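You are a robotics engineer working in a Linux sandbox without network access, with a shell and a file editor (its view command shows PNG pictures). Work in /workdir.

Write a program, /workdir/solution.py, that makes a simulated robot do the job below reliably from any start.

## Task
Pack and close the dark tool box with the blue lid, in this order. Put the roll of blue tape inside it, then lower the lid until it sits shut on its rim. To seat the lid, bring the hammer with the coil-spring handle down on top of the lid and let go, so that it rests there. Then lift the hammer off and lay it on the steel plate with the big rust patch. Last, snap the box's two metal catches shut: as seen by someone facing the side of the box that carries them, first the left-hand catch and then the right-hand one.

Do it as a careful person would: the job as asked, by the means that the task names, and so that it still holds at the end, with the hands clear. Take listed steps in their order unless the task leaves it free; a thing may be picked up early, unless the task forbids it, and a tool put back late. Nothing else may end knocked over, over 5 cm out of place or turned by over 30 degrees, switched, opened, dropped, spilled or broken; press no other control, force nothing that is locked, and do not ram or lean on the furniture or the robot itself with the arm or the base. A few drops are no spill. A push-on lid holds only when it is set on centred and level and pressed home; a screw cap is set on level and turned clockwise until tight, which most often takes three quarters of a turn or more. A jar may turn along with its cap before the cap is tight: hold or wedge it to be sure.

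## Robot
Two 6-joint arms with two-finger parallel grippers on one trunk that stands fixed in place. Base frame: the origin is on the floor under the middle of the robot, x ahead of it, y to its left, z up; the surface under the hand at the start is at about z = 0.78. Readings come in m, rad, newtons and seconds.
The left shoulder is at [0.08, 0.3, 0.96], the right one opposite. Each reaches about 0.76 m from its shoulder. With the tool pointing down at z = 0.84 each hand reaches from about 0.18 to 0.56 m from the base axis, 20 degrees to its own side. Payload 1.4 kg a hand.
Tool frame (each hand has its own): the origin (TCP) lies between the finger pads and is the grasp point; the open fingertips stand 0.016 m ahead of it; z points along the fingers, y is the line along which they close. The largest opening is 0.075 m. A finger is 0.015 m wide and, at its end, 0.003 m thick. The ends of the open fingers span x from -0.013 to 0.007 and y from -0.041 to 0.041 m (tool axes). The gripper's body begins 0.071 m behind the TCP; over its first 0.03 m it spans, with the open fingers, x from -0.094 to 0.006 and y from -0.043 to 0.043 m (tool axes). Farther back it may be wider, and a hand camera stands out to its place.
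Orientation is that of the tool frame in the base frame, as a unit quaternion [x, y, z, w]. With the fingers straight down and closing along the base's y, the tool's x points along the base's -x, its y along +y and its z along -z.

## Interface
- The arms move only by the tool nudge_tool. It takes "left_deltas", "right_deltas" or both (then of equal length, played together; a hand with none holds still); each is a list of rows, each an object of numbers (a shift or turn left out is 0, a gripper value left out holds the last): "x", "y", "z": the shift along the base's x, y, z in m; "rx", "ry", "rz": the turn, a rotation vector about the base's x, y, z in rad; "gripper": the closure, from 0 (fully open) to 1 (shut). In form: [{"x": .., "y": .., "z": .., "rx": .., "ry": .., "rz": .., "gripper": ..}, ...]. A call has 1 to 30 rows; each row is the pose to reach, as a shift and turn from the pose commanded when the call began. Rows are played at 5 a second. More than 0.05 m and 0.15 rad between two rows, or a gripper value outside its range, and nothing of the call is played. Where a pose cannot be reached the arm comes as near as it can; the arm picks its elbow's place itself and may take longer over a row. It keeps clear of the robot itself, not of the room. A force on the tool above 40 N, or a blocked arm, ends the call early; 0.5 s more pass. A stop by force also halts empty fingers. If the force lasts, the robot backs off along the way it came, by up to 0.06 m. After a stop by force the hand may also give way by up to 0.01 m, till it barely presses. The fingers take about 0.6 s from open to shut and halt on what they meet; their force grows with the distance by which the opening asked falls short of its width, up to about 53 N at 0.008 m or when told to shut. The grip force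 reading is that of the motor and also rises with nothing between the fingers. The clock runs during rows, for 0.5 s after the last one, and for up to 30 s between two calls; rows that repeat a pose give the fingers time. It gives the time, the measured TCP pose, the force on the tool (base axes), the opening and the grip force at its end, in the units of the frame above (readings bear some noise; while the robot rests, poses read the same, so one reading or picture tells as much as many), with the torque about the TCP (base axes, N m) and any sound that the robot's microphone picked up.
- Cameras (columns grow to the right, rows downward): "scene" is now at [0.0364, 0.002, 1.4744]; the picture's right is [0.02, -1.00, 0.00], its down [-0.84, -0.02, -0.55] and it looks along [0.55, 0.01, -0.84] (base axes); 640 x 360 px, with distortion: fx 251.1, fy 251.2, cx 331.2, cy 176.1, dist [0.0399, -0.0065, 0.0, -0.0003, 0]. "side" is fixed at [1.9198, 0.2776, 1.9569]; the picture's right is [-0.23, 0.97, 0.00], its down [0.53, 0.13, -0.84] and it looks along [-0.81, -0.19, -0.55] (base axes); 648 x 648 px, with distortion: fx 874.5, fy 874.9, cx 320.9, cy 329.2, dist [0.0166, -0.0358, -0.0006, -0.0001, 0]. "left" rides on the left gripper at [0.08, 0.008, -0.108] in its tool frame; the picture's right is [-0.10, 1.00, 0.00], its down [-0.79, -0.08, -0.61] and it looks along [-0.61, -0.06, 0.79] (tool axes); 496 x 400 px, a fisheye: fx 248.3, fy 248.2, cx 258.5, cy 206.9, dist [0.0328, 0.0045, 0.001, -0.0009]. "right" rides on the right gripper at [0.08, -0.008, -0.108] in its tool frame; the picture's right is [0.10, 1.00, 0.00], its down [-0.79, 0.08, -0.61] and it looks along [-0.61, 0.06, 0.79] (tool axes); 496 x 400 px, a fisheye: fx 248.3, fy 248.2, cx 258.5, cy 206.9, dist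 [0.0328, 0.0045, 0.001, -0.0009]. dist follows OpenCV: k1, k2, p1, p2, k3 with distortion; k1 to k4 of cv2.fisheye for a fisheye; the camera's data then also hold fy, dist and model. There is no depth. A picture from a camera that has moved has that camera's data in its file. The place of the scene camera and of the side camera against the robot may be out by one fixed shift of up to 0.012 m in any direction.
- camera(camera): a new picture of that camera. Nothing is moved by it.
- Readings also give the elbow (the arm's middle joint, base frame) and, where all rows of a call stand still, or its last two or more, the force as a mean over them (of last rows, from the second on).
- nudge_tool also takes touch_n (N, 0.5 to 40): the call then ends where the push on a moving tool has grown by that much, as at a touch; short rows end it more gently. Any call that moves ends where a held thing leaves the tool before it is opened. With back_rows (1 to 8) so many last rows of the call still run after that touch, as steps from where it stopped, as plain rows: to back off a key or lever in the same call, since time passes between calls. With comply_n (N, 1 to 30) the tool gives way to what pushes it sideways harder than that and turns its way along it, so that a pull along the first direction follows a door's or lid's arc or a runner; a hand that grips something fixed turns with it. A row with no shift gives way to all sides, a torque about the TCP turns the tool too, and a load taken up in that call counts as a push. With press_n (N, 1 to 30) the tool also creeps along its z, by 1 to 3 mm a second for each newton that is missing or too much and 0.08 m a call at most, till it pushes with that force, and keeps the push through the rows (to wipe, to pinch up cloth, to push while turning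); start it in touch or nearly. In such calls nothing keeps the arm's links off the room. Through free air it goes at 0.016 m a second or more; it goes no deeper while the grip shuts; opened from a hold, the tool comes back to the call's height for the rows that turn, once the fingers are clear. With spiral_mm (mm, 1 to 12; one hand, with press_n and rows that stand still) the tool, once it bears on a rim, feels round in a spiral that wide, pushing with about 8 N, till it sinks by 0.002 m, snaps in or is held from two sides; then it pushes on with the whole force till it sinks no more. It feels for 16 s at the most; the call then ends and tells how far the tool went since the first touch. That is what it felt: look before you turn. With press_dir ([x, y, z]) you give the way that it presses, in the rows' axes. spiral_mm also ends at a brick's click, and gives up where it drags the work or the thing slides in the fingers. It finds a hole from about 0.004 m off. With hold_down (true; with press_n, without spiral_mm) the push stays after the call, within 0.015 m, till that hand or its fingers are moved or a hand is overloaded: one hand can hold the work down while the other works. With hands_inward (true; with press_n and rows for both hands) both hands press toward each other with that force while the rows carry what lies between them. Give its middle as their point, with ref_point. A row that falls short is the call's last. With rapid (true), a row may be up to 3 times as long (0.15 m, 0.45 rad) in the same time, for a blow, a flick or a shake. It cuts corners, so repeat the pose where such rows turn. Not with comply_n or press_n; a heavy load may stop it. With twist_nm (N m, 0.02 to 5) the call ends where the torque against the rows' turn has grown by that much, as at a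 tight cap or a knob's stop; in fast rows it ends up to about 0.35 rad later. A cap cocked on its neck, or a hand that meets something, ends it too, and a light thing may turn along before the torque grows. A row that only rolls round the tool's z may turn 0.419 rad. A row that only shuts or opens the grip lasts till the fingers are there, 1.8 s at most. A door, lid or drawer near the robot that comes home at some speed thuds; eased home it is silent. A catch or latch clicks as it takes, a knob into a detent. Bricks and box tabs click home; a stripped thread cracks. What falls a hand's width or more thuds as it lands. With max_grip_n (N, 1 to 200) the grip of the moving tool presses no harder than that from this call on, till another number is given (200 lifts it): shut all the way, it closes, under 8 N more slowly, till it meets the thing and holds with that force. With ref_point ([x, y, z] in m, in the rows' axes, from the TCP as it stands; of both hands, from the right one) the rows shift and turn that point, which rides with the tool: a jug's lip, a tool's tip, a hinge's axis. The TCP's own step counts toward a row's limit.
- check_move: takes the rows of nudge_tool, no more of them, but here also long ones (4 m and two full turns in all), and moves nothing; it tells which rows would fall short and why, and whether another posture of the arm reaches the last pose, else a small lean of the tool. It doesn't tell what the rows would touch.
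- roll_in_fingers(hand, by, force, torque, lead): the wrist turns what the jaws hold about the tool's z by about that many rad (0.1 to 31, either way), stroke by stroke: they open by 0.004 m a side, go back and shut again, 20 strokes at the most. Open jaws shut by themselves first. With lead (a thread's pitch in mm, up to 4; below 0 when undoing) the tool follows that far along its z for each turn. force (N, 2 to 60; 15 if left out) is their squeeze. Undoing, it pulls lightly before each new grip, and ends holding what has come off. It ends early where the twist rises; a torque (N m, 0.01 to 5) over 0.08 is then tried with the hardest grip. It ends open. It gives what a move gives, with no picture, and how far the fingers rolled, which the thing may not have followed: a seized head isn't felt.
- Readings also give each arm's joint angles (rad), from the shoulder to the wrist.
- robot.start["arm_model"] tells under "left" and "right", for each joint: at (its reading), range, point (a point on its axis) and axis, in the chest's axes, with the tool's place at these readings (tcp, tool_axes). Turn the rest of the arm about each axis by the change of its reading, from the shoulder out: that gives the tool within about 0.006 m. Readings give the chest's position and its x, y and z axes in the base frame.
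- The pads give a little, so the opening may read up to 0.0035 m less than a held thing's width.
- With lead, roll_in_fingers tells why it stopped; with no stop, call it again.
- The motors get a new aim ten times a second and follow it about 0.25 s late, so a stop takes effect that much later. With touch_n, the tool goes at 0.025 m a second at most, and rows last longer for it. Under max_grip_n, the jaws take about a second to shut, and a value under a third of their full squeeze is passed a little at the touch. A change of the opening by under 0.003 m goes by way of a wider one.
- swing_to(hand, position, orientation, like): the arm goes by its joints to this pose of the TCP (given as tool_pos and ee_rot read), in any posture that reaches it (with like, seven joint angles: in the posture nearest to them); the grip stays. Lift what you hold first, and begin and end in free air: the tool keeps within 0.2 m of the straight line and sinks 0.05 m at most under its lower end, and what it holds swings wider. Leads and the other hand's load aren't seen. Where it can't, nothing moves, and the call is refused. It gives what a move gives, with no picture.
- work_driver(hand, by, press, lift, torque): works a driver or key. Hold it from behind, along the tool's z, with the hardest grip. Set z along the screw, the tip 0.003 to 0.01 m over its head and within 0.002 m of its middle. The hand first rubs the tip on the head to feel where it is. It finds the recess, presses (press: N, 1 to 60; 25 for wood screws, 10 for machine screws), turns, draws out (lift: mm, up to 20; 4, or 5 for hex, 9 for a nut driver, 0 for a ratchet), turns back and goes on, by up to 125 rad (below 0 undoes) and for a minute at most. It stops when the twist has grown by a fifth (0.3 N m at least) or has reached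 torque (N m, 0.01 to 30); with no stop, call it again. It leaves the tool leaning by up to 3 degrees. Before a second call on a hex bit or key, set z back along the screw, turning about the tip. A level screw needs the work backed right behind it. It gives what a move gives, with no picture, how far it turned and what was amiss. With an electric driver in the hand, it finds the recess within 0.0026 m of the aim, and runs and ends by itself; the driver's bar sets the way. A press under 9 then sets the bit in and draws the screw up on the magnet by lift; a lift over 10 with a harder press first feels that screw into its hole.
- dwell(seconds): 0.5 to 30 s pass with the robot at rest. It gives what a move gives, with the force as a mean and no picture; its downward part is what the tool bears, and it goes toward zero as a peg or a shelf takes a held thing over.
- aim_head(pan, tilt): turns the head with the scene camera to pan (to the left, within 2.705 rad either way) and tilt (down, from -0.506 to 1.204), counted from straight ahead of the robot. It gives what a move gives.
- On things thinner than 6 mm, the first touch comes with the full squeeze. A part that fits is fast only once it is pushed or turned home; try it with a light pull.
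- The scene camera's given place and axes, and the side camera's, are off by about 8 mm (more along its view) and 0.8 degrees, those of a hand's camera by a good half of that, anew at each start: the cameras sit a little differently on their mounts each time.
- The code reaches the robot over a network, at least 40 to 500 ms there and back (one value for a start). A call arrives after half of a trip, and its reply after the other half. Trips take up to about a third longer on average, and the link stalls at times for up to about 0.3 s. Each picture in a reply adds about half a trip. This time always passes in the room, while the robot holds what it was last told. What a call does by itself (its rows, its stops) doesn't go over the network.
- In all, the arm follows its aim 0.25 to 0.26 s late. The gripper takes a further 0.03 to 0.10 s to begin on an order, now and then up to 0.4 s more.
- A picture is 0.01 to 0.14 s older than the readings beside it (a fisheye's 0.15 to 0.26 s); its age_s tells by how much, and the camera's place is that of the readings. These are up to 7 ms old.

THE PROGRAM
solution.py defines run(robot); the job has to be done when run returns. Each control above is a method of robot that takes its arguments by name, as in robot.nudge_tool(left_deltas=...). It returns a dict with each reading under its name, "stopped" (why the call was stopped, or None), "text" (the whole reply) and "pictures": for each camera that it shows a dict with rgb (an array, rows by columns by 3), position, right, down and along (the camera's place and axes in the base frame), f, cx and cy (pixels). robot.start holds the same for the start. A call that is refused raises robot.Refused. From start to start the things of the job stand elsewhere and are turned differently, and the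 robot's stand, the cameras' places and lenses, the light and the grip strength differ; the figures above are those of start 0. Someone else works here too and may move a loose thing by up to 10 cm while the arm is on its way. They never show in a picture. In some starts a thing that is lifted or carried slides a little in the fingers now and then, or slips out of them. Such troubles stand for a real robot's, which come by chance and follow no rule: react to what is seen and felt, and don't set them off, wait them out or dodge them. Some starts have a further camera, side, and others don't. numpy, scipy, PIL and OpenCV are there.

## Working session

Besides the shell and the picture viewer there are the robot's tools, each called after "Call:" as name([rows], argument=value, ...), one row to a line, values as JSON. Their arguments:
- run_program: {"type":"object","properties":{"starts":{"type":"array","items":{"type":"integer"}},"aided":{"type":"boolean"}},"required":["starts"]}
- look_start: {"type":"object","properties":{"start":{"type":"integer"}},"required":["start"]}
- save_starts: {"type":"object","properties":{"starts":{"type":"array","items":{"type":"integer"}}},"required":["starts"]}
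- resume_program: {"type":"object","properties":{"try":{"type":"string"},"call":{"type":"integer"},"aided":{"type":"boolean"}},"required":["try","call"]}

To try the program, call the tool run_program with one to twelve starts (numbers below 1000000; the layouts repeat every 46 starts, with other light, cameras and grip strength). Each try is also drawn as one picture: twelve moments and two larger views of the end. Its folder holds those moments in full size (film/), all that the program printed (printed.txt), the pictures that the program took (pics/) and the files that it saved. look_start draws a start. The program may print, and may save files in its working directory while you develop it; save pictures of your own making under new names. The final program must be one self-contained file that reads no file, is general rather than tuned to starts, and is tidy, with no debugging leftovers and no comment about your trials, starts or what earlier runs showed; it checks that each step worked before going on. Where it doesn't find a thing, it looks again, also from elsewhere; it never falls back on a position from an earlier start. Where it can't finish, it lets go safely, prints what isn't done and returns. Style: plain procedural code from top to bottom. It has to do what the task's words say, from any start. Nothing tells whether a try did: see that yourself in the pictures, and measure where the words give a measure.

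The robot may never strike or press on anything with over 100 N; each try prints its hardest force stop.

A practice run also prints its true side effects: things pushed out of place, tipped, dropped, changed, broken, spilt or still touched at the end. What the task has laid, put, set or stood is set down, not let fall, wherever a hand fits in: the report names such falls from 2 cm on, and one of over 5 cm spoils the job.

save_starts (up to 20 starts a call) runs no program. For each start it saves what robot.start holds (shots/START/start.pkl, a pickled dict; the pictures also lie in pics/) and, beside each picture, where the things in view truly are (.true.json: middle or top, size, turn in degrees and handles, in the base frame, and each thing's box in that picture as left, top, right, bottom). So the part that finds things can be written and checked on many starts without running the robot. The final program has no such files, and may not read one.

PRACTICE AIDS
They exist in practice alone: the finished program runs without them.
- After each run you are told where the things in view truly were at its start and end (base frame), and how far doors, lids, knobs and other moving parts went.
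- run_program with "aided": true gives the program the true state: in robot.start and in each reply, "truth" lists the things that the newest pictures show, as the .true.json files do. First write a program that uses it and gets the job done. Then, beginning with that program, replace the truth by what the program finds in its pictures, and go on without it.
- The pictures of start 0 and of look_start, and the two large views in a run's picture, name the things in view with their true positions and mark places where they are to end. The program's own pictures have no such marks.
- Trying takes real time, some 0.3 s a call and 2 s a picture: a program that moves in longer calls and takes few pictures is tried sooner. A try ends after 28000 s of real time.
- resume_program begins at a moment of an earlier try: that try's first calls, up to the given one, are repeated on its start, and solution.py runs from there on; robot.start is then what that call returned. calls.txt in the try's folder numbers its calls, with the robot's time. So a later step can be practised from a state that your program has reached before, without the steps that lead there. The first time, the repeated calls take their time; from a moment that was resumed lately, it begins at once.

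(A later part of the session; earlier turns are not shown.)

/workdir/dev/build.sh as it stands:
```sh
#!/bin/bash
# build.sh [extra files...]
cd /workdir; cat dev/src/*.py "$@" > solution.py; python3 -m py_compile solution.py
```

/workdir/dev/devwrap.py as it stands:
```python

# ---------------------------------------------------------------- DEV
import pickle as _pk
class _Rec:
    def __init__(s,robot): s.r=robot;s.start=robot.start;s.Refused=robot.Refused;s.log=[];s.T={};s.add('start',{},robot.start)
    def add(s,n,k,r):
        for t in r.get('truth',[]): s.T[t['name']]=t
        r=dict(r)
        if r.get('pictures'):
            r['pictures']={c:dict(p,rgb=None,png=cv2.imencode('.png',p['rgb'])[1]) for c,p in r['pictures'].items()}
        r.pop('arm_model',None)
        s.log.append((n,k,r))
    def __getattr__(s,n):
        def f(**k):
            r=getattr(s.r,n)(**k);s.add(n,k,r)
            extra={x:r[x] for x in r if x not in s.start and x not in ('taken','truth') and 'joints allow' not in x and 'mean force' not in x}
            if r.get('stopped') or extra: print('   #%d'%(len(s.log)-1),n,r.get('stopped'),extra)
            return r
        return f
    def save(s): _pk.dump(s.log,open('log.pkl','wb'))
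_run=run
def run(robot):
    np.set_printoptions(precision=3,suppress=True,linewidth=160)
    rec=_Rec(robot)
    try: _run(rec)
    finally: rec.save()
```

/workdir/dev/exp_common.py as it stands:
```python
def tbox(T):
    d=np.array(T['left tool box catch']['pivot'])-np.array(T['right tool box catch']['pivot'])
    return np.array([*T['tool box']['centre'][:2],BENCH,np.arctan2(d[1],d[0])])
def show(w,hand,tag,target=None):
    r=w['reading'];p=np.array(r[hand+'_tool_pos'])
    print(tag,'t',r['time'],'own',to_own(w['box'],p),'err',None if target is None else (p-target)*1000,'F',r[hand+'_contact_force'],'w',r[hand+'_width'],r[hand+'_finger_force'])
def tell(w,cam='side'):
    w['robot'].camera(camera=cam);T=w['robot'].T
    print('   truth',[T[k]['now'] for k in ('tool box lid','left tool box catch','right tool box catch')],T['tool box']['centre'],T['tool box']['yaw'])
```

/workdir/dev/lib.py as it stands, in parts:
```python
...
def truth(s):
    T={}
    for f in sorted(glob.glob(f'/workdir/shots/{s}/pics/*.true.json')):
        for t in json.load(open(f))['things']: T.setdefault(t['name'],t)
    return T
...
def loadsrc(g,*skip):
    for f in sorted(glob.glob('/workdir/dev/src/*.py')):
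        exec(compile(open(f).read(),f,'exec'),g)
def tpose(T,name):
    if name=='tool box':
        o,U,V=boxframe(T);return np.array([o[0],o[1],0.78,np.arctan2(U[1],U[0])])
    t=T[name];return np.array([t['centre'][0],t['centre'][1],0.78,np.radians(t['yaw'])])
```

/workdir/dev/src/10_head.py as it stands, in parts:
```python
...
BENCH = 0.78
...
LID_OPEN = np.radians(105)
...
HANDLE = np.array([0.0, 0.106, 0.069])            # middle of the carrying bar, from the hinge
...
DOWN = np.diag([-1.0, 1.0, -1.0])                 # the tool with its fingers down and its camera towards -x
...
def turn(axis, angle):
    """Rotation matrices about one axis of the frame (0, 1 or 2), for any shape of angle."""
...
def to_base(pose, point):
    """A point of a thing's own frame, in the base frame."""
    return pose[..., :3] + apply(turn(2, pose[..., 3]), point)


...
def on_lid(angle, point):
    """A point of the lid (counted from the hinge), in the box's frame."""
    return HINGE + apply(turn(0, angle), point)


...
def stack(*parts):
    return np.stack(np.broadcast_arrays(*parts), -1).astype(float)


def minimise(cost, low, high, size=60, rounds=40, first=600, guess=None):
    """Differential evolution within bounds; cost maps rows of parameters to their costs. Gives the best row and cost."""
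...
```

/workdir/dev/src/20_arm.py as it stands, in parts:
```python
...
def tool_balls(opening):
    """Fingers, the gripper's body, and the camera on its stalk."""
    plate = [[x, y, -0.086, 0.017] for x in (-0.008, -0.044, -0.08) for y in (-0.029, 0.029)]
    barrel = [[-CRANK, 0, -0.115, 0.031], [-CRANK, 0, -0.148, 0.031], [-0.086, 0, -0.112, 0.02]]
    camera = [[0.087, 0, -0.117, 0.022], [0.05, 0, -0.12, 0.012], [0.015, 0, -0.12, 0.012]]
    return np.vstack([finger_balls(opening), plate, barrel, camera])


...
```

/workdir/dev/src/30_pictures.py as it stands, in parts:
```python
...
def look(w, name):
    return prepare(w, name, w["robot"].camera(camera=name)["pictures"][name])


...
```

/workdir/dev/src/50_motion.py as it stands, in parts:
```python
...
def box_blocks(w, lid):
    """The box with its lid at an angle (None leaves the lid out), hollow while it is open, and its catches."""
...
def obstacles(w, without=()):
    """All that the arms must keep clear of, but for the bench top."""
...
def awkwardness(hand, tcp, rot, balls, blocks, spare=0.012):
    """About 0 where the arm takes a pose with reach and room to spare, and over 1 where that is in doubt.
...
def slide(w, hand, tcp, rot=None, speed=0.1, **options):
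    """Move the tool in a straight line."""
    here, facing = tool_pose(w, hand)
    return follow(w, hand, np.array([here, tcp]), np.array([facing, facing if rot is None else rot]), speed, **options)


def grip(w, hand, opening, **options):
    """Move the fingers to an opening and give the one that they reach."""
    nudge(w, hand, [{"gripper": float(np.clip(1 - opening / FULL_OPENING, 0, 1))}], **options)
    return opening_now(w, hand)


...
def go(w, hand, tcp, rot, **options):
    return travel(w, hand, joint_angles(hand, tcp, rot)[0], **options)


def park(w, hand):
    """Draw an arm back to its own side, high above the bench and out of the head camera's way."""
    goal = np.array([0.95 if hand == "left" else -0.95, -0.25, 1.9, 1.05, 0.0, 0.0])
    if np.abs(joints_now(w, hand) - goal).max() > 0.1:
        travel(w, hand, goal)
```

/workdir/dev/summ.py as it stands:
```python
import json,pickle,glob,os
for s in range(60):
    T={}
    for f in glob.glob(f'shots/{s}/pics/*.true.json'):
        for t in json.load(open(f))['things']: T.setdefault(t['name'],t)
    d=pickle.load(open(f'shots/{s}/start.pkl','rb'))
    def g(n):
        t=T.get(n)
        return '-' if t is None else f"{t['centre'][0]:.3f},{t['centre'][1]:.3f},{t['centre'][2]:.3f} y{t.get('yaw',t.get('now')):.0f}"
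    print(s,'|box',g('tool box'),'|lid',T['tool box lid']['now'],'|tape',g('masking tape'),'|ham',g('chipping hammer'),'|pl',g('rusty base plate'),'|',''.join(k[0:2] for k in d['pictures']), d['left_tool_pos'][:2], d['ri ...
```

```bash
cd /workdir; python3 dev/summ.py | head -46; python3 - <<'E'
import sys; sys.path.insert(0,'dev')
from lib import *
T=truth(0)
for k,t in T.items(): print({a:b for a,b in t.items() if a!='box'})
E
```

```text
0 |box 0.569,-0.060,0.841 y-176 |lid 105.0 |tape 0.413,0.156,0.792 y90 |ham 0.652,0.270,0.794 y-7 |pl 0.611,-0.360,0.784 y-172 | scrilesi [0.397, 0.2995] [0.3787, -0.4095]
1 |box 0.568,-0.046,0.841 y-177 |lid 105.0 |tape 0.263,0.162,0.792 y90 |ham 0.420,0.288,0.794 y-180 |pl 0.470,-0.340,0.784 y139 | scrilesi [0.3975, 0.301] [0.3064, -0.3001]
2 |box 0.643,-0.091,0.841 y168 |lid 105.0 |tape 0.344,0.015,0.792 y-102 |ham 0.457,0.253,0.794 y-19 |pl 0.513,-0.391,0.784 y-152 | scrilesi [0.3977, 0.2973] [0.3056, -0.2998]
3 |box 0.592,-0.072,0.841 y-175 |lid 105.0 |tape 0.551,0.137,0.792 y167 |ham 0.610,0.335,0.794 y173 |pl 0.648,-0.329,0.784 y-67 | scrilesi [0.3967, 0.3025] [0.3775, -0.4065]
4 |box 0.520,-0.153,0.841 y-180 |lid 105.0 |tape 0.313,0.017,0.792 y90 |ham 0.523,0.266,0.794 y175 |pl 0.335,-0.501,0.784 y-94 | scrilesi [0.3973, 0.2986] [0.4835, -0.1955]
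5 |box 0.539,-0.154,0.841 y170 |lid 105.0 |tape 0.344,0.152,0.792 y-171 |ham 0.553,0.200,0.794 y-94 |pl 0.493,-0.433,0.784 y-179 | scrilesi [0.3978, 0.301] [0.3796, -0.4086]
6 |box 0.496,-0.048,0.841 y-176 |lid 105.0 |tape 0.313,0.175,0.792 y90 |ham 0.470,0.301,0.794 y-180 |pl 0.407,-0.282,0.784 y-11 | scrilesi [0.3953, 0.2996] [0.3777, -0.4086]
7 |box 0.563,-0.067,0.841 y173 |lid 105.0 |tape 0.363,0.229,0.792 y90 |ham 0.520,0.355,0.794 y-180 |pl 0.373,-0.319,0.784 y70 | scrilesi [0.3967, 0.2999] [0.3782, -0.4087]
8 |box 0.574,-0.020,0.841 y180 |lid 105.0 |tape 0.401,0.227,0.792 y-155 |ham 0.617,0.250,0.794 y-98 |pl 0.494,-0.305,0.784 y168 | scrilesi [0.399, 0.3006] [0.3977, -0.3005]
9 |box 0.595,-0.128,0.841 y-178 |lid 105.0 |tape 0.336,0.131,0.792 y76 |ham 0.624,0.194,0.794 y-106 |pl 0.512,-0.349,0.784 y23 | scrilesi [0.3929, 0.3] [0.2997, -0.2439]
10 |box 0.520,-0.111,0.841 y180 |lid 105.0 |tape 0.313,0.059,0.792 y90 |ham 0.394,0.251,0.794 y-6 |pl 0.373,-0.543,0.784 y-56 | scrilesi [0.398, 0.3023] [0.3794, -0.4081]
11 |box 0.520,-0.035,0.841 y180 |lid 105.0 |tape 0.313,0.135,0.792 y90 |ham 0.503,0.230,0.794 y-91 |pl 0.474,-0.343,0.784 y117 | scrilesi [0.4001, 0.303] [0.3989, -0.3027]
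12 |box 0.564,-0.070,0.841 y180 |lid 105.0 |tape 0.382,0.182,0.792 y146 |ham 0.581,0.200,0.794 y80 |pl 0.396,-0.319,0.784 y-179 | scrilesi [0.3975, 0.3026] [0.3784, -0.4068]
13 |box 0.612,-0.087,0.841 y178 |lid 105.0 |tape 0.290,0.120,0.792 y-122 |ham 0.495,0.222,0.794 y107 |pl 0.366,-0.440,0.784 y-48 | scrilesi [0.3973, 0.3008] [0.3797, -0.4098]
14 |box 0.520,-0.061,0.841 y180 |lid 105.0 |tape 0.313,0.109,0.792 y90 |ham 0.470,0.235,0.794 y-180 |pl 0.428,-0.294,0.784 y116 | scrilesi [0.3976, 0.3029] [0.3774, -0.4074]
15 |box 0.581,-0.050,0.841 y-178 |lid 105.0 |tape 0.373,0.142,0.792 y168 |ham 0.449,0.320,0.794 y-167 |pl 0.398,-0.406,0.784 y102 | scrilesi [0.3953, 0.2991] [0.3786, -0.4096]
16 |box 0.484,-0.277,0.841 y-179 |lid 105.0 |tape 0.263,-0.036,0.792 y90 |ham 0.468,0.139,0.794 y93 |pl 0.275,-0.475,0.784 y-174 | scrilesi [0.398, 0.2989] [0.4031, -0.2989]
17 |box 0.534,-0.190,0.841 y170 |lid 105.0 |tape 0.313,0.030,0.792 y90 |ham 0.405,0.224,0.794 y-177 |pl 0.367,-0.520,0.784 y114 | scrilesi [0.3975, 0.2976] [0.4856, -0.1957]
18 |box 0.520,-0.188,0.841 y180 |lid 105.0 |tape 0.313,-0.019,0.792 y90 |ham 0.601,0.097,0.794 y72 |pl 0.521,-0.467,0.784 y-43 | scrilesi [0.3975, 0.3004] [0.3887, -0.2223]
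19 |box 0.683,-0.066,0.841 y-166 |lid 105.0 |tape 0.311,0.180,0.792 y-155 |ham 0.652,0.247,0.794 y-83 |pl 0.501,-0.391,0.784 y17 | scrilesi [0.3964, 0.2995] [0.307, -0.3003]
20 |box 0.546,-0.070,0.841 y180 |lid 105.0 |tape 0.338,0.100,0.792 y90 |ham 0.462,0.261,0.794 y-10 |pl 0.475,-0.308,0.784 y175 | scrilesi [0.3981, 0.3034] [0.3788, -0.4068]
21 |box 0.505,-0.204,0.841 y-172 |lid 105.0 |tape 0.363,0.029,0.792 y90 |ham 0.606,0.101,0.794 y-164 |pl 0.439,-0.448,0.784 y99 | scrilesi [0.3977, 0.3001] [0.3894, -0.2204]
22 |box 0.470,-0.051,0.841 y-180 |lid 105.0 |tape 0.263,0.118,0.792 y90 |ham 0.420,0.245,0.794 y-180 |pl 0.468,-0.455,0.784 y161 | scrilesi [0.3977, 0.3014] [0.3797, -0.407]
23 |box 0.520,-0.004,0.841 y-180 |lid 105.0 |tape 0.313,0.165,0.792 y90 |ham 0.470,0.292,0.794 y-180 |pl 0.353,-0.251,0.784 y44 | scrilesi [0.3973, 0.3002] [0.3977, -0.2997]
24 |box 0.533,-0.156,0.841 y179 |lid 105.0 |tape 0.278,0.070,0.792 y-121 |ham 0.530,0.226,0.794 y-180 |pl 0.387,-0.394,0.784 y39 | scrilesi [0.3976, 0.298] [0.4837, -0.1963]
25 |box 0.535,-0.035,0.841 y174 |lid 105.0 |tape 0.363,0.169,0.792 y90 |ham 0.481,0.337,0.794 y166 |pl 0.391,-0.370,0.784 y73 | scrilesi [0.3983, 0.2991] [0.3973, -0.3021]
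26 |box 0.572,-0.070,0.841 y180 |lid 105.0 |tape 0.256,0.143,0.792 y-124 |ham 0.493,0.255,0.794 y4 |pl 0.376,-0.282,0.784 y178 | scrilesi [0.3972, 0.3006] [0.3775, -0.4086]
27 |box 0.501,-0.070,0.841 y180 |lid 105.0 |tape 0.293,0.100,0.792 y90 |ham 0.407,0.265,0.794 y-167 |pl 0.461,-0.337,0.784 y-29 | scrilesi [0.3975, 0.2995] [0.3791, -0.4091]
28 |box 0.552,-0.053,0.841 y-171 |lid 105.0 |tape 0.336,0.162,0.792 y-14 |ham 0.443,0.370,0.794 y1 |pl 0.347,-0.299,0.784 y40 | scrilesi [0.3988, 0.3] [0.3772, -0.4089]
29 |box 0.654,0.052,0.841 y160 |lid 105.0 |tape 0.308,0.072,0.792 y-47 |ham 0.455,0.354,0.794 y-20 |pl 0.453,-0.232,0.784 y-103 | scrilesi [0.3934, 0.2977] [0.3983, -0.3016]
30 |box 0.614,-0.067,0.841 y171 |lid 105.0 |tape 0.399,0.150,0.792 y90 |ham 0.585,0.264,0.794 y90 |pl 0.390,-0.383,0.784 y121 | scrilesi [0.3996, 0.2999] [0.3067, -0.3003]
31 |box 0.620,-0.008,0.841 y169 |lid 105.0 |tape 0.263,0.054,0.792 y-75 |ham 0.536,0.226,0.794 y-180 |pl 0.487,-0.291,0.784 y-33 | scrilesi [0.3977, 0.303] [0.3979, -0.3004]
32 |box 0.528,-0.070,0.841 y180 |lid 105.0 |tape 0.249,0.039,0.792 y-7 |ham 0.487,0.225,0.794 y-85 |pl 0.528,-0.285,0.784 y-69 | scrilesi [0.3976, 0.2981] [0.3802, -0.4067]
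33 |box 0.620,-0.102,0.841 y-166 |lid 105.0 |tape 0.298,-0.028,0.792 y-97 |ham 0.492,0.199,0.794 y-174 |pl 0.341,-0.553,0.784 y40 | scrilesi [0.3981, 0.3027] [0.3061, -0.3]
34 |box 0.570,-0.140,0.841 y180 |lid 105.0 |tape 0.332,0.068,0.792 y-134 |ham 0.540,0.208,0.794 y71 |pl 0.476,-0.362,0.784 y85 | scrilesi [0.3973, 0.2993] [0.3783, -0.4113]
35 |box 0.505,-0.143,0.841 y-165 |lid 105.0 |tape 0.426,0.100,0.792 y-177 |ham 0.518,0.243,0.794 y0 |pl 0.540,-0.393,0.784 y11 | scrilesi [0.3064, 0.3021] [0.2372, -0.4622]
36 |box 0.629,-0.173,0.841 y-170 |lid 105.0 |tape 0.389,0.110,0.792 y-89 |ham 0.561,0.168,0.794 y80 |pl 0.465,-0.432,0.784 y111 | scrilesi [0.3983, 0.2999] [0.3048, -0.3]
37 |box 0.552,-0.120,0.841 y180 |lid 105.0 |tape 0.278,0.155,0.792 y-93 |ham 0.522,0.146,0.794 y96 |pl 0.483,-0.375,0.784 y-63 | scrilesi [0.3976, 0.2987] [0.3786, -0.4083]
38 |box 0.576,0.040,0.841 y-177 |lid 105.0 |tape 0.391,0.250,0.792 y90 |ham 0.558,0.321,0.794 y86 |pl 0.530,-0.330,0.784 y-104 | scrilesi [0.3992, 0.3022] [0.3979, -0.3033]
39 |box 0.518,-0.125,0.841 y177 |lid 105.0 |tape 0.313,0.095,0.792 y90 |ham 0.478,0.198,0.794 y96 |pl 0.296,-0.363,0.784 y128 | scrilesi [0.3943, 0.2993] [0.3794, -0.4097]
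40 |box 0.642,-0.176,0.841 y-166 |lid 105.0 |tape 0.316,-0.102,0.792 y-149 |ham 0.543,0.130,0.794 y22 |pl 0.370,-0.464,0.784 y152 | scrilesi [0.3936, 0.3002] [0.3069, -0.2986]
41 |box 0.577,-0.070,0.841 y180 |lid 105.0 |tape 0.321,0.151,0.792 y-157 |ham 0.572,0.204,0.794 y-86 |pl 0.376,-0.347,0.784 y-91 | scrilesi [0.3955, 0.301] [0.3798, -0.4077]
42 |box 0.519,-0.070,0.841 y180 |lid 105.0 |tape 0.312,0.100,0.792 y90 |ham 0.471,0.211,0.794 y84 |pl 0.447,-0.340,0.784 y-31 | scrilesi [0.3978, 0.3005] [0.3797, -0.409]
43 |box 0.668,-0.120,0.841 y180 |lid 105.0 |tape 0.358,0.050,0.792 y-156 |ham 0.617,0.154,0.794 y-94 |pl 0.507,-0.477,0.784 y68 | scrilesi [0.3993, 0.3028] [0.3072, -0.3007]
44 |box 0.549,-0.070,0.841 y180 |lid 105.0 |tape 0.342,0.100,0.792 y90 |ham 0.577,0.201,0.794 y-137 |pl 0.518,-0.288,0.784 y33 | scrilesi [0.3981, 0.3029] [0.3783, -0.4086]
45 |box 0.520,0.063,0.841 y180 |lid 105.0 |tape 0.313,0.232,0.792 y90 |ham 0.470,0.359,0.794 y-180 |pl 0.400,-0.358,0.784 y173 | scrilesi [0.3976, 0.3021] [0.3963, -0.3025]
{'name': 'masking tape', 'centre': [0.413, 0.156, 0.792], 'size': [0.112, 0.112, 0.025], 'yaw': 90.0, 'tilt': 0, 'foot_top_z': [0.78, 0.805]}
{'name': 'tool box', 'centre': [0.569, -0.06, 0.841], 'size': [0.4, 0.208, 0.123], 'yaw': -176.0, 'tilt': 0, 'foot_top_z': [0.78, 0.903]}
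{'name': 'tool box lid', 'centre': [0.581, -0.234, 0.998], 'handles': [[0.58, -0.227, 1.109]], 'moves': 'turns', 'axis': [1.0, 0.07, 0.0], 'pivot': [0.576, -0.166, 0.904], 'now': 105.0, 'shut_open': [0.0, 105.0]}
{'name': 'chipping hammer', 'centre': [0.652, 0.27, 0.794], 'size': [0.284, 0.132, 0.029], 'yaw': -7.0, 'tilt': 2, 'foot_top_z': [0.774, 0.813]}
{'name': 'rusty base plate', 'centre': [0.611, -0.36, 0.784], 'size': [0.16, 0.12, 0.008], 'yaw': -172.0, 'tilt': 0, 'foot_top_z': [0.78, 0.788]}
{'name': 'left tool box catch', 'centre': [0.672, 0.077, 0.879], 'handles': [[0.67, 0.102, 0.877]], 'moves': 'turns', 'axis': [-1.0, -0.07, 0.0], 'pivot': [0.673, 0.058, 0.882], 'now': 90.0, 'shut_open': [0.0, 90.0]}
{'name': 'right tool box catch', 'centre': [0.449, 0.062, 0.879], 'handles': [[0.447, 0.087, 0.877]], 'moves': 'turns', 'axis': [-1.0, -0.07, 0.0], 'pivot': [0.45, 0.043, 0.882], 'now': 90.0, 'shut_open': [0.0, 90.0]}
{'name': 'small bolt', 'centre': [0.474, 0.55, 0.784], 'size': [0.011, 0.01, 0.029], 'yaw': 90.0, 'tilt': 85, 'foot_top_z': [0.778, 0.79]}
{'name': 'fine grinding disc', 'centre': [0.598, 0.47, 0.789], 'size': [0.115, 0.115, 0.018], 'yaw': 120.0, 'tilt': 180, 'foot_top_z': [0.78, 0.798]}
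{'name': 'tube offcut', 'centre': [0.61, -0.57, 0.792], 'size': [0.035, 0.025, 0.025], 'yaw': 110.0, 'tilt': 0, 'foot_top_z': [0.78, 0.805]}
{'name': 'fibre sanding disc', 'centre': [0.618, 0.631, 0.782], 'size': [0.125, 0.125, 0.002], 'yaw': 120.0, 'tilt': 0, 'foot_top_z': [0.782, 0.783]}
{'name': 'vice jaw', 'centre': [0.298, -0.81, 0.85], 'moves': 'slides', 'axis': [-1.0, 0.0, 0.0], 'now': -0.0, 'shut_open': [0.0, 0.08]}Exception ignored on flushing sys.stdout:
BrokenPipeError: [Errno 32] Broken pipe
```

View /workdir/start0/pics/000_side.png

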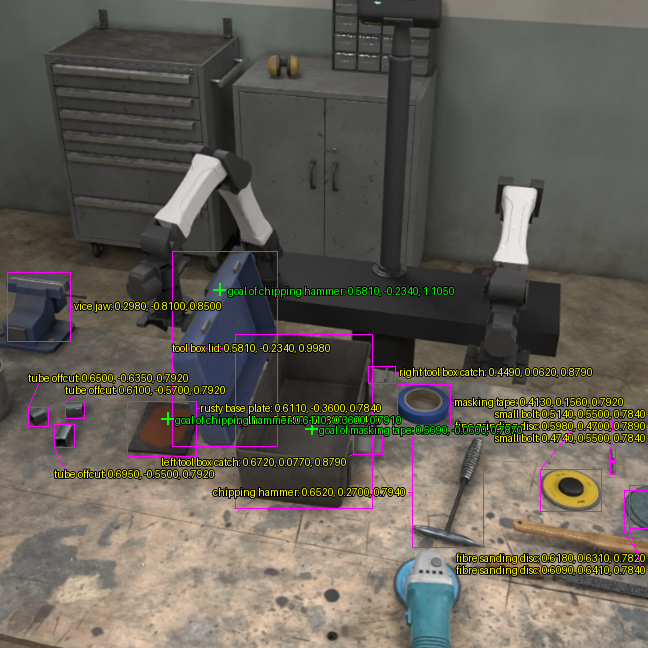

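View /workdir/start0/pics/000_scene.png

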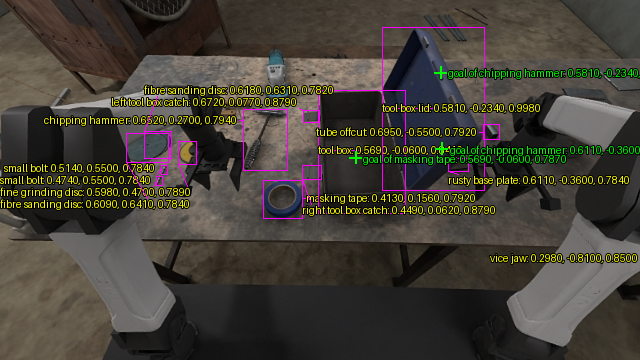

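```bash
cd /workdir; cat > dev/t_lid.py <<'E'
import sys; sys.path.insert(0,'/workdir/dev')
from lib import *
loadsrc(globals())
np.set_printoptions(precision=3,suppress=True,linewidth=160)
def world(s):
    T=truth(s)
    return {'box':tpose(T,'tool box'),'lid':LID_OPEN,'open catches':['left','right']},T
def plan(w,hand,angles,lagmax):
    balls=tool_balls(0.03)[16:]
    def cost(p,detail=False):
        out=[]
        for a in angles:
            k=(angles[0]-a)/(angles[0]-angles[-1])
            tcp=to_base(w['box'],on_lid(a,HANDLE+stack(p[:,0],0,0.002)))
            rot=turn(2,w['box'][3])@turn(0,a+p[:,2]+k*p[:,3])@turn(1,-p[:,1])@DOWN
            out.append(awkwardness(hand,tcp,rot,balls,box_blocks(w,a)+obstacles(w,['box'])))
        if detail: return np.array(out)[:,0]
        return np.max(out,0)+0.5*np.abs(p[:,2])+0.5*np.abs(p[:,2]+p[:,3])
    p,c=minimise(cost,[-0.055,0,-lagmax,-2*lagmax],[0.02,1.0,lagmax,2*lagmax],30,25,300)
    return p,c,cost(p[None],True)
for s in range(46):
    w,T=world(s)
    A=np.radians(np.linspace(105,0,6));B=np.radians(np.linspace(72,0,5))
    r=[plan(w,'right',A,1e-6),plan(w,'right',A,0.6),plan(w,'left',B,1e-6)]
    print(s,w['box'][[0,1,3]],'R0 %.2f'%r[0][1],r[0][0][:2],np.round(r[0][2],1),'| Rlag %.2f'%r[1][1],r[1][0],'| L %.2f'%r[2][1])
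E
time python3 dev/t_lid.py
```

```text
0 [ 0.569 -0.06   0.067] R0 1.32 [0.02  0.759] [1.3 0.1 0.1 0.1 0.1 0.1] | Rlag 0.09 [-0.04   0.651 -0.126  0.126] | L 35.67
1 [ 0.568 -0.046  0.045] R0 0.89 [0.02  0.759] [0.9 0.1 0.1 0.1 0.1 0.2] | Rlag 0.10 [-0.046  0.649 -0.128  0.127] | L 30.60
2 [ 0.643 -0.091 -0.221] R0 1.06 [-0.034  0.759] [1.1 0.1 0.1 0.1 0.1 1.1] | Rlag 0.20 [-0.055  0.719 -0.086  0.175] | L 17.35
3 [ 0.592 -0.072  0.094] R0 1.69 [0.02  0.759] [1.7 0.1 0.1 0.1 0.1 0.2] | Rlag 0.10 [-0.055  0.676 -0.13   0.13 ] | L 37.18
4 [ 0.52  -0.153  0.   ] R0 4.28 [0.02 1.  ] [4.3 3.6 3.6 3.6 3.6 3.6] | Rlag 0.12 [ 0.005  0.666 -0.174  0.174] | L 41.59
5 [ 0.539 -0.154 -0.166] R0 3.75 [0.02  0.878] [3.7 1.8 1.8 1.8 1.8 1.8] | Rlag 0.10 [ 0.009  0.64  -0.151  0.153] | L 28.35
6 [ 0.496 -0.048  0.062] R0 3.62 [0.02  0.873] [3.6 1.8 1.8 1.8 1.8 1.8] | Rlag 0.10 [ 0.012  0.634 -0.147  0.147] | L 37.91
7 [ 0.563 -0.067 -0.125] R0 1.32 [0.02  0.759] [1.3 0.1 0.1 0.1 0.1 0.1] | Rlag 0.11 [-0.043  0.632 -0.159  0.159] | L 21.04
8 [ 0.574 -0.02   0.   ] R0 0.36 [0.008 0.77 ] [0.4 0.3 0.3 0.3 0.3 0.4] | Rlag 0.11 [-0.055  0.667 -0.123  0.124] | L 24.66
9 [ 0.595 -0.128  0.031] R0 2.24 [0.02  0.774] [2.2 0.3 0.3 0.3 0.3 0.3] | Rlag 0.11 [-0.048  0.64  -0.166  0.166] | L 37.47
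10 [ 0.52  -0.111  0.   ] R0 3.81 [0.02  0.937] [3.8 2.7 2.7 2.7 2.7 2.7] | Rlag 0.10 [ 0.004  0.638 -0.161  0.161] | L 38.49
11 [ 0.52  -0.035  0.   ] R0 2.37 [0.02  0.777] [2.4 0.4 0.4 0.4 0.4 0.4] | Rlag 0.11 [-0.055  0.584 -0.192  0.192] | L 29.16
12 [ 0.564 -0.07   0.   ] R0 1.28 [0.02  0.809] [1.3 0.8 0.8 0.8 0.8 0.8] | Rlag 0.10 [-0.044  0.622 -0.149  0.15 ] | L 30.56
13 [ 0.612 -0.087 -0.045] R0 0.74 [0.01  0.759] [0.7 0.1 0.1 0.1 0.1 0.7] | Rlag 0.10 [-0.055  0.67  -0.101  0.102] | L 26.59
14 [ 0.52  -0.061  0.   ] R0 2.95 [0.02  0.833] [3.  1.2 1.2 1.2 1.2 1.2] | Rlag 0.10 [-0.001  0.617 -0.15   0.15 ] | L 34.90
15 [ 0.581 -0.05   0.04 ] R0 0.88 [0.02  0.759] [0.9 0.1 0.1 0.1 0.1 0.2] | Rlag 0.10 [-0.054  0.647 -0.126  0.125] | L 30.70
16 [ 0.484 -0.277  0.018] R0 10.64 [0.02 1.  ] [10.6  3.6  3.6  3.6  3.6  3.6] | Rlag 0.42 [-0.028  0.722 -0.599  0.599] | L 55.30
17 [ 0.534 -0.19  -0.179] R0 4.31 [0.02  0.945] [4.3 2.8 2.8 2.8 2.8 2.8] | Rlag 0.10 [ 0.011  0.644 -0.164  0.163] | L 30.50
18 [ 0.52  -0.188  0.   ] R0 4.65 [0.02 1.  ] [4.7 3.6 3.6 3.6 3.6 3.6] | Rlag 0.17 [-0.02   0.712 -0.201  0.192] | L 43.82
19 [ 0.683 -0.066  0.243] R0 3.26 [-0.03   0.874] [3.3 1.8 1.8 2.1 2.  1.9] | Rlag 0.51 [-0.055  0.746 -0.13   0.569] | L 42.73
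20 [ 0.546 -0.07   0.   ] R0 2.04 [0.02  0.826] [2.  1.1 1.1 1.1 1.1 1.1] | Rlag 0.10 [-0.015  0.641 -0.133  0.133] | L 31.65
21 [ 0.505 -0.204  0.134] R0 6.88 [0.02 1.  ] [6.9 3.6 3.6 3.6 3.6 3.6] | Rlag 0.29 [-0.022  0.722 -0.397  0.397] | L 52.80
22 [ 0.47  -0.051  0.   ] R0 4.81 [0.02  0.857] [4.8 1.5 1.5 1.5 1.5 1.5] | Rlag 0.11 [ 0.006  0.583 -0.191  0.191] | L 35.54
23 [ 0.52  -0.004  0.   ] R0 1.66 [0.02  0.759] [1.7 0.1 0.1 0.1 0.1 0.1] | Rlag 0.11 [-0.039  0.634 -0.163  0.164] | L 22.65
24 [ 0.533 -0.156 -0.027] R0 3.81 [0.02 0.99] [3.8 3.4 3.4 3.4 3.4 3.4] | Rlag 0.11 [ 0.014  0.657 -0.163  0.165] | L 39.23
25 [ 0.535 -0.035 -0.112] R0 2.11 [0.02  0.759] [2.1 0.1 0.1 0.1 0.1 0.1] | Rlag 0.12 [-0.042  0.615 -0.179  0.182] | L 18.39
26 [ 0.572 -0.07   0.   ] R0 0.97 [0.02  0.765] [1.  0.2 0.2 0.2 0.2 0.2] | Rlag 0.10 [-0.031  0.659 -0.117  0.117] | L 30.52
27 [ 0.501 -0.07   0.   ] R0 3.92 [0.02  0.871] [3.9 1.7 1.7 1.7 1.7 1.7] | Rlag 0.10 [ 0.01   0.628 -0.157  0.156] | L 36.55
28 [ 0.552 -0.053  0.157] R0 2.11 [0.02  0.765] [2.1 0.2 0.2 0.2 0.2 0.2] | Rlag 0.10 [-0.041  0.647 -0.156  0.156] | L 41.21
29 [ 0.654  0.052 -0.356] R0 9.00 [-0.055  1.   ] [4.6 3.6 3.6 3.6 3.7 9. ] | Rlag 0.49 [-0.055  0.614 -0.095  0.807] | L 2.28
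30 [ 0.614 -0.067 -0.166] R0 0.89 [-0.012  0.759] [0.9 0.1 0.1 0.1 0.1 0.9] | Rlag 0.15 [-0.055  0.703 -0.114  0.119] | L 17.23
31 [ 0.62  -0.008 -0.197] R0 2.36 [-0.055  0.775] [2.4 0.3 0.3 0.3 0.3 2.4] | Rlag 0.29 [-0.055  0.694 -0.108  0.374] | L 8.26
32 [ 0.528 -0.07   0.   ] R0 2.80 [0.02  0.844] [2.8 1.3 1.3 1.3 1.3 1.3] | Rlag 0.10 [ 0.001  0.641 -0.136  0.136] | L 33.50
33 [ 0.62  -0.102  0.248] R0 3.75 [0.02 0.9 ] [3.8 2.2 2.2 2.2 2.2 2.2] | Rlag 0.17 [-0.053  0.725 -0.184  0.184] | L 49.09
34 [ 0.57 -0.14  0.  ] R0 2.43 [0.02  0.818] [2.4 0.9 0.9 0.9 0.9 0.9] | Rlag 0.11 [-0.021  0.642 -0.164  0.164] | L 37.76
35 [ 0.505 -0.143  0.261] R0 5.44 [0.016 1.   ] [5.4 3.6 3.6 3.6 3.6 3.6] | Rlag 0.28 [-0.027  0.724 -0.395  0.395] | L 52.59
36 [ 0.629 -0.173  0.18 ] R0 4.35 [0.02  0.948] [4.3 2.9 2.9 2.9 2.9 2.8] | Rlag 0.21 [-0.055  0.743 -0.202  0.202] | L 52.37
37 [ 0.552 -0.12   0.   ] R0 2.58 [0.02 0.91] [2.6 2.3 2.3 2.3 2.3 2.3] | Rlag 0.10 [-0.006  0.653 -0.143  0.143] | L 37.33
38 [0.576 0.04  0.054] R0 0.75 [-0.032  0.759] [0.8 0.1 0.1 0.1 0.1 0.8] | Rlag 0.18 [-0.055  0.736 -0.075  0.086] | L 18.94
39 [ 0.518 -0.125 -0.054] R0 4.17 [0.02 0.93] [4.2 2.6 2.6 2.6 2.6 2.6] | Rlag 0.10 [ 0.01   0.619 -0.167  0.167] | L 36.48
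40 [ 0.642 -0.176  0.244] R0 5.09 [0.004 1.   ] [5.1 3.6 3.6 3.6 3.6 3.6] | Rlag 0.87 [-0.055  0.783 -0.205  0.559] | L 56.89
41 [ 0.577 -0.07   0.   ] R0 0.92 [0.02  0.759] [0.9 0.1 0.1 0.1 0.1 0.2] | Rlag 0.10 [-0.039  0.664 -0.119  0.119] | L 30.52
42 [ 0.519 -0.07   0.   ] R0 3.17 [0.02  0.853] [3.2 1.5 1.5 1.5 1.5 1.5] | Rlag 0.10 [ 0.006  0.643 -0.139  0.14 ] | L 34.45
43 [ 0.668 -0.12   0.   ] R0 1.53 [-0.02   0.759] [1.5 0.1 0.1 0.1 0.2 1.5] | Rlag 0.17 [-0.055  0.711 -0.099  0.11 ] | L 29.73
44 [ 0.549 -0.07   0.   ] R0 1.92 [0.02  0.824] [1.9 1.  1.  1.  1.  1. ] | Rlag 0.10 [-0.014  0.655 -0.125  0.126] | L 31.35
45 [0.52  0.063 0.   ] R0 1.59 [0.005 0.759] [1.6 0.1 0.1 0.1 0.1 1.6] | Rlag 0.17 [-0.055  0.702 -0.159  0.161] | L 13.45
real	1m17.473s
user	0m58.031s
sys	0m0.656s
```

```bash
cd /workdir; cat >> dev/exp_common.py <<'E'
def tp(T,name):
    t=T[name];return np.array([t['centre'][0],t['centre'][1],t['foot_top_z'][0] if 0 else BENCH,np.radians(t['yaw'])])
def ham(w,tag):
    w['robot'].camera(camera='side');t=w['robot'].T['chipping hammer'];print('   ',tag,'hammer',t['centre'],t['yaw'],t['tilt'],t['foot_top_z'])
E
cat > dev/exp2.py <<'E'
def run(robot):
    w={'robot':robot,'reading':robot.start,'box':tbox(robot.T),'lid':LID_OPEN,'open catches':['left','right']}
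    park(w,'left');park(w,'right');tell(w,'scene')
    for along in (0.055,0.03,0.004,-0.025,-0.05):
        robot.camera(camera='scene')
        h=tp(robot.T,'chipping hammer');w['hammer']=h
        head=h[3] if np.cos(h[3])>0 else h[3]+np.pi
        rot=turn(2,head)@turn(1,-0.35)@DOWN
        p=to_base(h,np.array([along,0,0.017]))
        grip(w,'left',0.055)
        go(w,'left',p-0.07*rot[:,2],rot);look(w,'left')
        slide(w,'left',p-0.02*rot[:,2],rot)
        slide(w,'left',p+0.015*rot[:,2],rot,touch_n=4);show(w,'left','touch %.3f'%along,p)
        grip(w,'left',0.0);show(w,'left','gripped',p);ham(w,'gripped')
        slide(w,'left',p+[0,0,0.1],rot);w['reading']=robot.dwell(seconds=2);show(w,'left','lifted',p+[0,0,0.1]);print(w['reading']['left_wrist_torque']);ham(w,'lifted')
        look(w,'left')
        slide(w,'left',p+[-0.1,0,0.15],rot,0.22);slide(w,'left',p+[0,0,0.1],rot,0.22);ham(w,'moved')
        slide(w,'left',p+[0,0,0.03],rot)
        slide(w,'left',p-[0,0,0.02],rot,touch_n=7);show(w,'left','down',p);ham(w,'down')
        grip(w,'left',0.055);slide(w,'left',p-0.07*rot[:,2],rot);ham(w,'left')
E
dev/build.sh dev/exp_common.py dev/exp2.py dev/devwrap.py
```

```text
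(no output)
```

Call:
run_program(starts=[20], aided=true)

```text
start 20: the program ran to its end; ended at 142 s after 108 calls; force stops 0; side effects: none; picture: runs/007_start20/film.png
truly, at the start (base frame, m): masking tape middle [0.338, 0.1, 0.792], turned 90.0 degrees; tool box middle [0.546, -0.07, 0.841], turned 180.0 degrees; tool box lid middle [0.546, -0.245, 0.998], turned to 105.0 degrees (shut 0.0, open 105.0); chipping hammer middle [0.462, 0.261, 0.794], turned -10.0 degrees; rusty base plate middle [0.475, -0.308, 0.784], turned 175.0 degrees; left tool box catch middle [0.658, 0.06, 0.879], turned to 90.0 degrees (shut 0.0, open 90.0); right tool box catch middle [0.434, 0.06, 0.879], turned to 90.0 degrees (shut 0.0, open 90.0); small bolt middle [0.474, 0.55, 0.784], turned 90.0 degrees; fine grinding disc middle [0.598, 0.47, 0.789], turned 120.0 degrees; small bolt middle [0.514, 0.55, 0.784], turned 90.0 degrees; tube offcut middle [0.695, -0.55, 0.792], turned -170.0 degrees; socket switch middle [0.374, 0.695, 0.834], turned to 10.0 degrees (shut -10.0, open 10.0); fibre sanding disc middle [0.618, 0.631, 0.782], turned 120.0 degrees; fibre sanding disc middle [0.609, 0.641, 0.784], turned 160.0 degrees; vice jaw middle [0.298, -0.81, 0.85], slid to -0.0 (shut 0.0, open 0.08); wire brush middle [0.75, 0.5, 0.8], turned 90.0 degrees
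truly, at the end (base frame, m): masking tape middle [0.338, 0.1, 0.792], turned 90.0 degrees; tool box middle [0.546, -0.07, 0.841], turned 180.0 degrees; tool box lid middle [0.546, -0.245, 0.998], turned to 105.0 degrees (shut 0.0, open 105.0); chipping hammer middle [0.472, 0.241, 0.794], turned -3.0 degrees; rusty base plate middle [0.475, -0.308, 0.784], turned 175.0 degrees; left tool box catch middle [0.658, 0.06, 0.879], turned to 90.0 degrees (shut 0.0, open 90.0); right tool box catch middle [0.434, 0.06, 0.879], turned to 90.0 degrees (shut 0.0, open 90.0); fine grinding disc middle [0.598, 0.47, 0.789], turned 120.0 degrees; small bolt middle [0.474, 0.55, 0.784], turned 90.0 degrees; small bolt middle [0.514, 0.55, 0.784], turned 90.0 degrees; vice jaw middle [0.298, -0.81, 0.85], slid to -0.0 (shut 0.0, open 0.08); vice screw bar middle [0.223, -0.81, 0.826], turned to -0.0 degrees (shut 0.0, open 200.0)
truly, parts that move: tool box lid turns from 0 (shut) to 105 (open) degrees: 105 at the start, 105 to 105 on the way, 105 at the end; left tool box catch turns from 0 (shut) to 90 (open) degrees: 90 at the start, 90 to 90 on the way, 90 at the end; right tool box catch turns from 0 (shut) to 90 (open) degrees: 90 at the start, 90 to 90 on the way, 90 at the end; socket switch turns from -10 (shut) to 10 (open) degrees: 10 at the start, 10 to 10 on the way, 10 at the end; vice jaw slides from 0 (shut) to 80 (open) mm: -0 at the start, -0 to -0 on the way, -0 at the end; vice screw bar turns from 0 (shut) to 200 (open) degrees: -0 at the start, -0 to -0 on the way, -0 at the end
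] -4.0 2 [0.774, 0.813]
lifted t 101.1 own [-0.106  0.308  0.106] err [ -4.834   0.092 -11.4  ] F [1.3, 0.0, -4.7] w 0.0275 56.9
[0.05, -0.05, 0.01]
    lifted hammer [0.468, 0.24, 0.848] -4.0 27 [0.772, 0.925]
    moved hammer [0.466, 0.239, 0.86] -3.0 33 [0.772, 0.949]
   #82 nudge_tool stopped in row 5 (left hand): the held thing left the tool; the commanded pose is now the measured one {'stopped in row 5 (left hand)': 'the held thing left the tool; the commanded pose is now the measured one'}
   #83 nudge_tool stopped in row 6 (left hand): the force on the tool changed by as much as was asked; the commanded pose now lies on the row's line, as far along as the tool got {'stopped in row 6 (left hand)': "the force on the tool changed by as much as was asked; the commanded pose now lies on the row's line, as far along as the tool got"}
down t 111.5 own [-0.093  0.307  0.038] err [ 7.566 -1.608 21.4  ] F [-1.6, -1.4, 0.2] w 0.0 43.1
    down hammer [0.464, 0.238, 0.794] -3.0 2 [0.774, 0.813]
    left hammer [0.463, 0.238, 0.794] -3.0 2 [0.774, 0.813]
   #93 nudge_tool stopped in row 2 (left hand): the force on the tool changed by as much as was asked; the commanded pose now lies on the row's line, as far along as the tool got {'stopped in row 2 (left hand)': "the force on the tool changed by as much as was asked; the commanded pose now lies on the row's line, as far along as the tool got"}
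touch -0.050 t 122.1 own [-0.14  0.31  0.03] err [-6.869 -0.717 13.2  ] F [3.5, -0.5, -1.2] w 0.0552 0.0
gripped t 123.3 own [-0.14   0.309  0.03 ] err [-6.969 -1.117 13.2  ] F [2.6, -0.9, 0.3] w 0.0281 58.0
    gripped hammer [0.464, 0.24, 0.794] -4.0 2 [0.774, 0.813]
lifted t 128.7 own [-0.145  0.311  0.104] err [-11.769   0.783 -12.9  ] F [-0.1, -1.1, -4.7] w 0.0283 58.2
[0.02, 0.14, 0.03]
    lifted hammer [0.452, 0.243, 0.845] -3.0 25 [0.771, 0.919]
    moved hammer [0.467, 0.241, 0.861] -3.0 33 [0.772, 0.95]
   #104 nudge_tool stopped in row 3 (left hand): the force on the tool changed by as much as was asked; the commanded pose now lies on the row's line, as far along as the tool got {'stopped in row 3 (left hand)': "the force on the tool changed by as much as was asked; the commanded pose now lies on the row's line, as far along as the tool got"}
down t 138.1 own [-0.131  0.31   0.031] err [ 1.931 -0.617 14.   ] F [-3.0, -0.7, 0.9] w 0.0283 58.8
    down hammer [0.472, 0.241, 0.794] -3.0 2 [0.774, 0.813]
    left hammer [0.472, 0.241, 0.794] -3.0 2 [0.774, 0.813]
```

```bash
cd /workdir; cut -c1-150 runs/007_start20/printed.txt | head -48; ls runs/007_start20/pics | head -60
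```

```text
   truth [105.0, 90.0, 90.0] [0.546, -0.07, 0.841] 180.0
   #9 nudge_tool stopped in row 2 (left hand): the force on the tool changed by as much as was asked; the commanded pose now lies on the row's line, a
touch 0.055 t 15.4 own [-0.035  0.324  0.03 ] err [-5.164  2.151 12.6  ] F [3.3, -0.8, -0.9] w 0.0551 0.0
gripped t 16.8 own [-0.035  0.323  0.03 ] err [-5.464  1.551 12.6  ] F [0.2, -0.5, 0.3] w 0.0082 58.5
    gripped hammer [0.463, 0.266, 0.794] -10.0 2 [0.774, 0.813]
lifted t 22.5 own [-0.037  0.322  0.1  ] err [ -7.464   0.851 -17.3  ] F [2.6, -0.4, -4.8] w 0.0082 58.0
[-0.04, -0.05, 0.03]
    lifted hammer [0.46, 0.266, 0.865] -10.0 4 [0.84, 0.889]
    moved hammer [0.46, 0.261, 0.882] -9.0 1 [0.865, 0.898]
   #20 nudge_tool stopped in row 1 (left hand): the held thing left the tool; the commanded pose is now the measured one {'stopped in row 1 (left hand
down t 30.5 own [-0.024  0.321  0.054] err [ 5.836 -0.449 36.8  ] F [-0.2, -1.0, -0.2] w 0.0 45.0
    down hammer [0.474, 0.262, 0.794] -10.0 2 [0.774, 0.813]
    left hammer [0.474, 0.262, 0.794] -10.0 2 [0.774, 0.813]
   #30 nudge_tool stopped in row 2 (left hand): the force on the tool changed by as much as was asked; the commanded pose now lies on the row's line, 
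touch 0.030 t 40.9 own [-0.05   0.328  0.041] err [-7.344  1.309 23.6  ] F [2.0, -0.5, -0.7] w 0.0542 0.2
gripped t 42.3 own [-0.051  0.328  0.04 ] err [-8.044  1.409 23.5  ] F [-3.3, 0.8, -1.0] w 0.0 44.7
    gripped hammer [0.474, 0.262, 0.794] -10.0 2 [0.774, 0.813]
lifted t 47.6 own [-0.044  0.327  0.11 ] err [-1.244  0.309 -7.4  ] F [0.3, -0.2, -1.4] w 0.0 44.7
[0.02, -0.03, 0.01]
    lifted hammer [0.474, 0.262, 0.794] -10.0 2 [0.774, 0.813]
    moved hammer [0.474, 0.262, 0.794] -10.0 2 [0.774, 0.813]
   #41 nudge_tool stopped in row 3 (left hand): the force on the tool changed by as much as was asked; the commanded pose now lies on the row's line, 
down t 56.8 own [-0.039  0.329  0.031] err [ 3.156  1.709 14.2  ] F [1.8, -0.9, -0.4] w 0.0 44.5
    down hammer [0.474, 0.262, 0.794] -10.0 2 [0.774, 0.813]
    left hammer [0.47, 0.233, 0.794] -2.0 2 [0.774, 0.813]
   #51 nudge_tool stopped in row 2 (left hand): the force on the tool changed by as much as was asked; the commanded pose now lies on the row's line, 
touch 0.004 t 67.6 own [-0.078  0.302  0.035] err [-6.198 -0.86  18.5  ] F [0.2, -0.3, -0.4] w 0.0548 0.0
gripped t 69.0 own [-0.072  0.301  0.042] err [ 0.002 -2.16  25.3  ] F [1.8, -0.9, 0.9] w 0.0003 39.2
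    gripped hammer [0.47, 0.237, 0.794] -3.0 2 [0.774, 0.813]
lifted t 74.2 own [-0.081  0.304  0.105] err [ -8.798   0.74  -11.8  ] F [-1.2, -1.2, -3.0] w 0.0003 39.3
[-0.01, -0.04, 0.03]
    lifted hammer [0.47, 0.237, 0.794] -3.0 2 [0.774, 0.813]
    moved hammer [0.47, 0.237, 0.794] -3.0 2 [0.774, 0.813]
   #62 nudge_tool stopped in row 3 (left hand): the force on the tool changed by as much as was asked; the commanded pose now lies on the row's line, 
down t 83.2 own [-0.071  0.304  0.038] err [ 1.402  1.04  20.9  ] F [-1.6, -0.2, 0.7] w 0.0003 39.6
    down hammer [0.47, 0.237, 0.794] -3.0 2 [0.774, 0.813]
    left hammer [0.47, 0.237, 0.794] -3.0 2 [0.774, 0.813]
   #72 nudge_tool stopped in row 2 (left hand): the force on the tool changed by as much as was asked; the commanded pose now lies on the row's line, 
touch -0.025 t 93.9 own [-0.109  0.308  0.036] err [-7.934 -0.508 18.9  ] F [0.9, -0.4, -0.7] w 0.0551 0.1
gripped t 95.7 own [-0.109  0.307  0.036] err [-7.934 -1.008 18.9  ] F [1.2, 0.1, -0.2] w 0.0276 57.4
    gripped hammer [0.47, 0.239, 0.794] -4.0 2 [0.774, 0.813]
lifted t 101.1 own [-0.106  0.308  0.106] err [ -4.834   0.092 -11.4  ] F [1.3, 0.0, -4.7] w 0.0275 56.9
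[0.05, -0.05, 0.01]
    lifted hammer [0.468, 0.24, 0.848] -4.0 27 [0.772, 0.925]
    moved hammer [0.466, 0.239, 0.86] -3.0 33 [0.772, 0.949]
   #82 nudge_tool stopped in row 5 (left hand): the held thing left the tool; the commanded pose is now the measured one {'stopped in row 5 (left hand
   #83 nudge_tool stopped in row 6 (left hand): the force on the tool changed by as much as was asked; the commanded pose now lies on the row's line, 
down t 111.5 own [-0.093  0.307  0.038] err [ 7.566 -1.608 21.4  ] F [-1.6, -1.4, 0.2] w 0.0 43.1
000_left.json
000_left.png
000_right.json
000_right.png
000_scene.json
000_scene.png
000_side.json
000_side.png
004_scene.json
004_scene.png
005_scene.json
005_scene.png
008_left.json
008_left.png
013_side.json
013_side.png
017_side.json
017_side.png
018_left.json
018_left.png
022_side.json
022_side.png
026_side.json
026_side.png
029_side.json
029_side.png
030_scene.json
030_scene.png
033_left.json
033_left.png
038_side.json
038_side.png
042_side.json
042_side.png
043_left.json
043_left.png
046_side.json
046_side.png
050_side.json
050_side.png
054_side.json
054_side.png
055_scene.json
055_scene.png
058_left.json
058_left.png
063_side.json
063_side.png
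067_side.json
067_side.png
068_left.json
068_left.png
072_side.json
072_side.png
076_side.json
076_side.png
079_side.json
079_side.png
080_scene.json
080_scene.png
```

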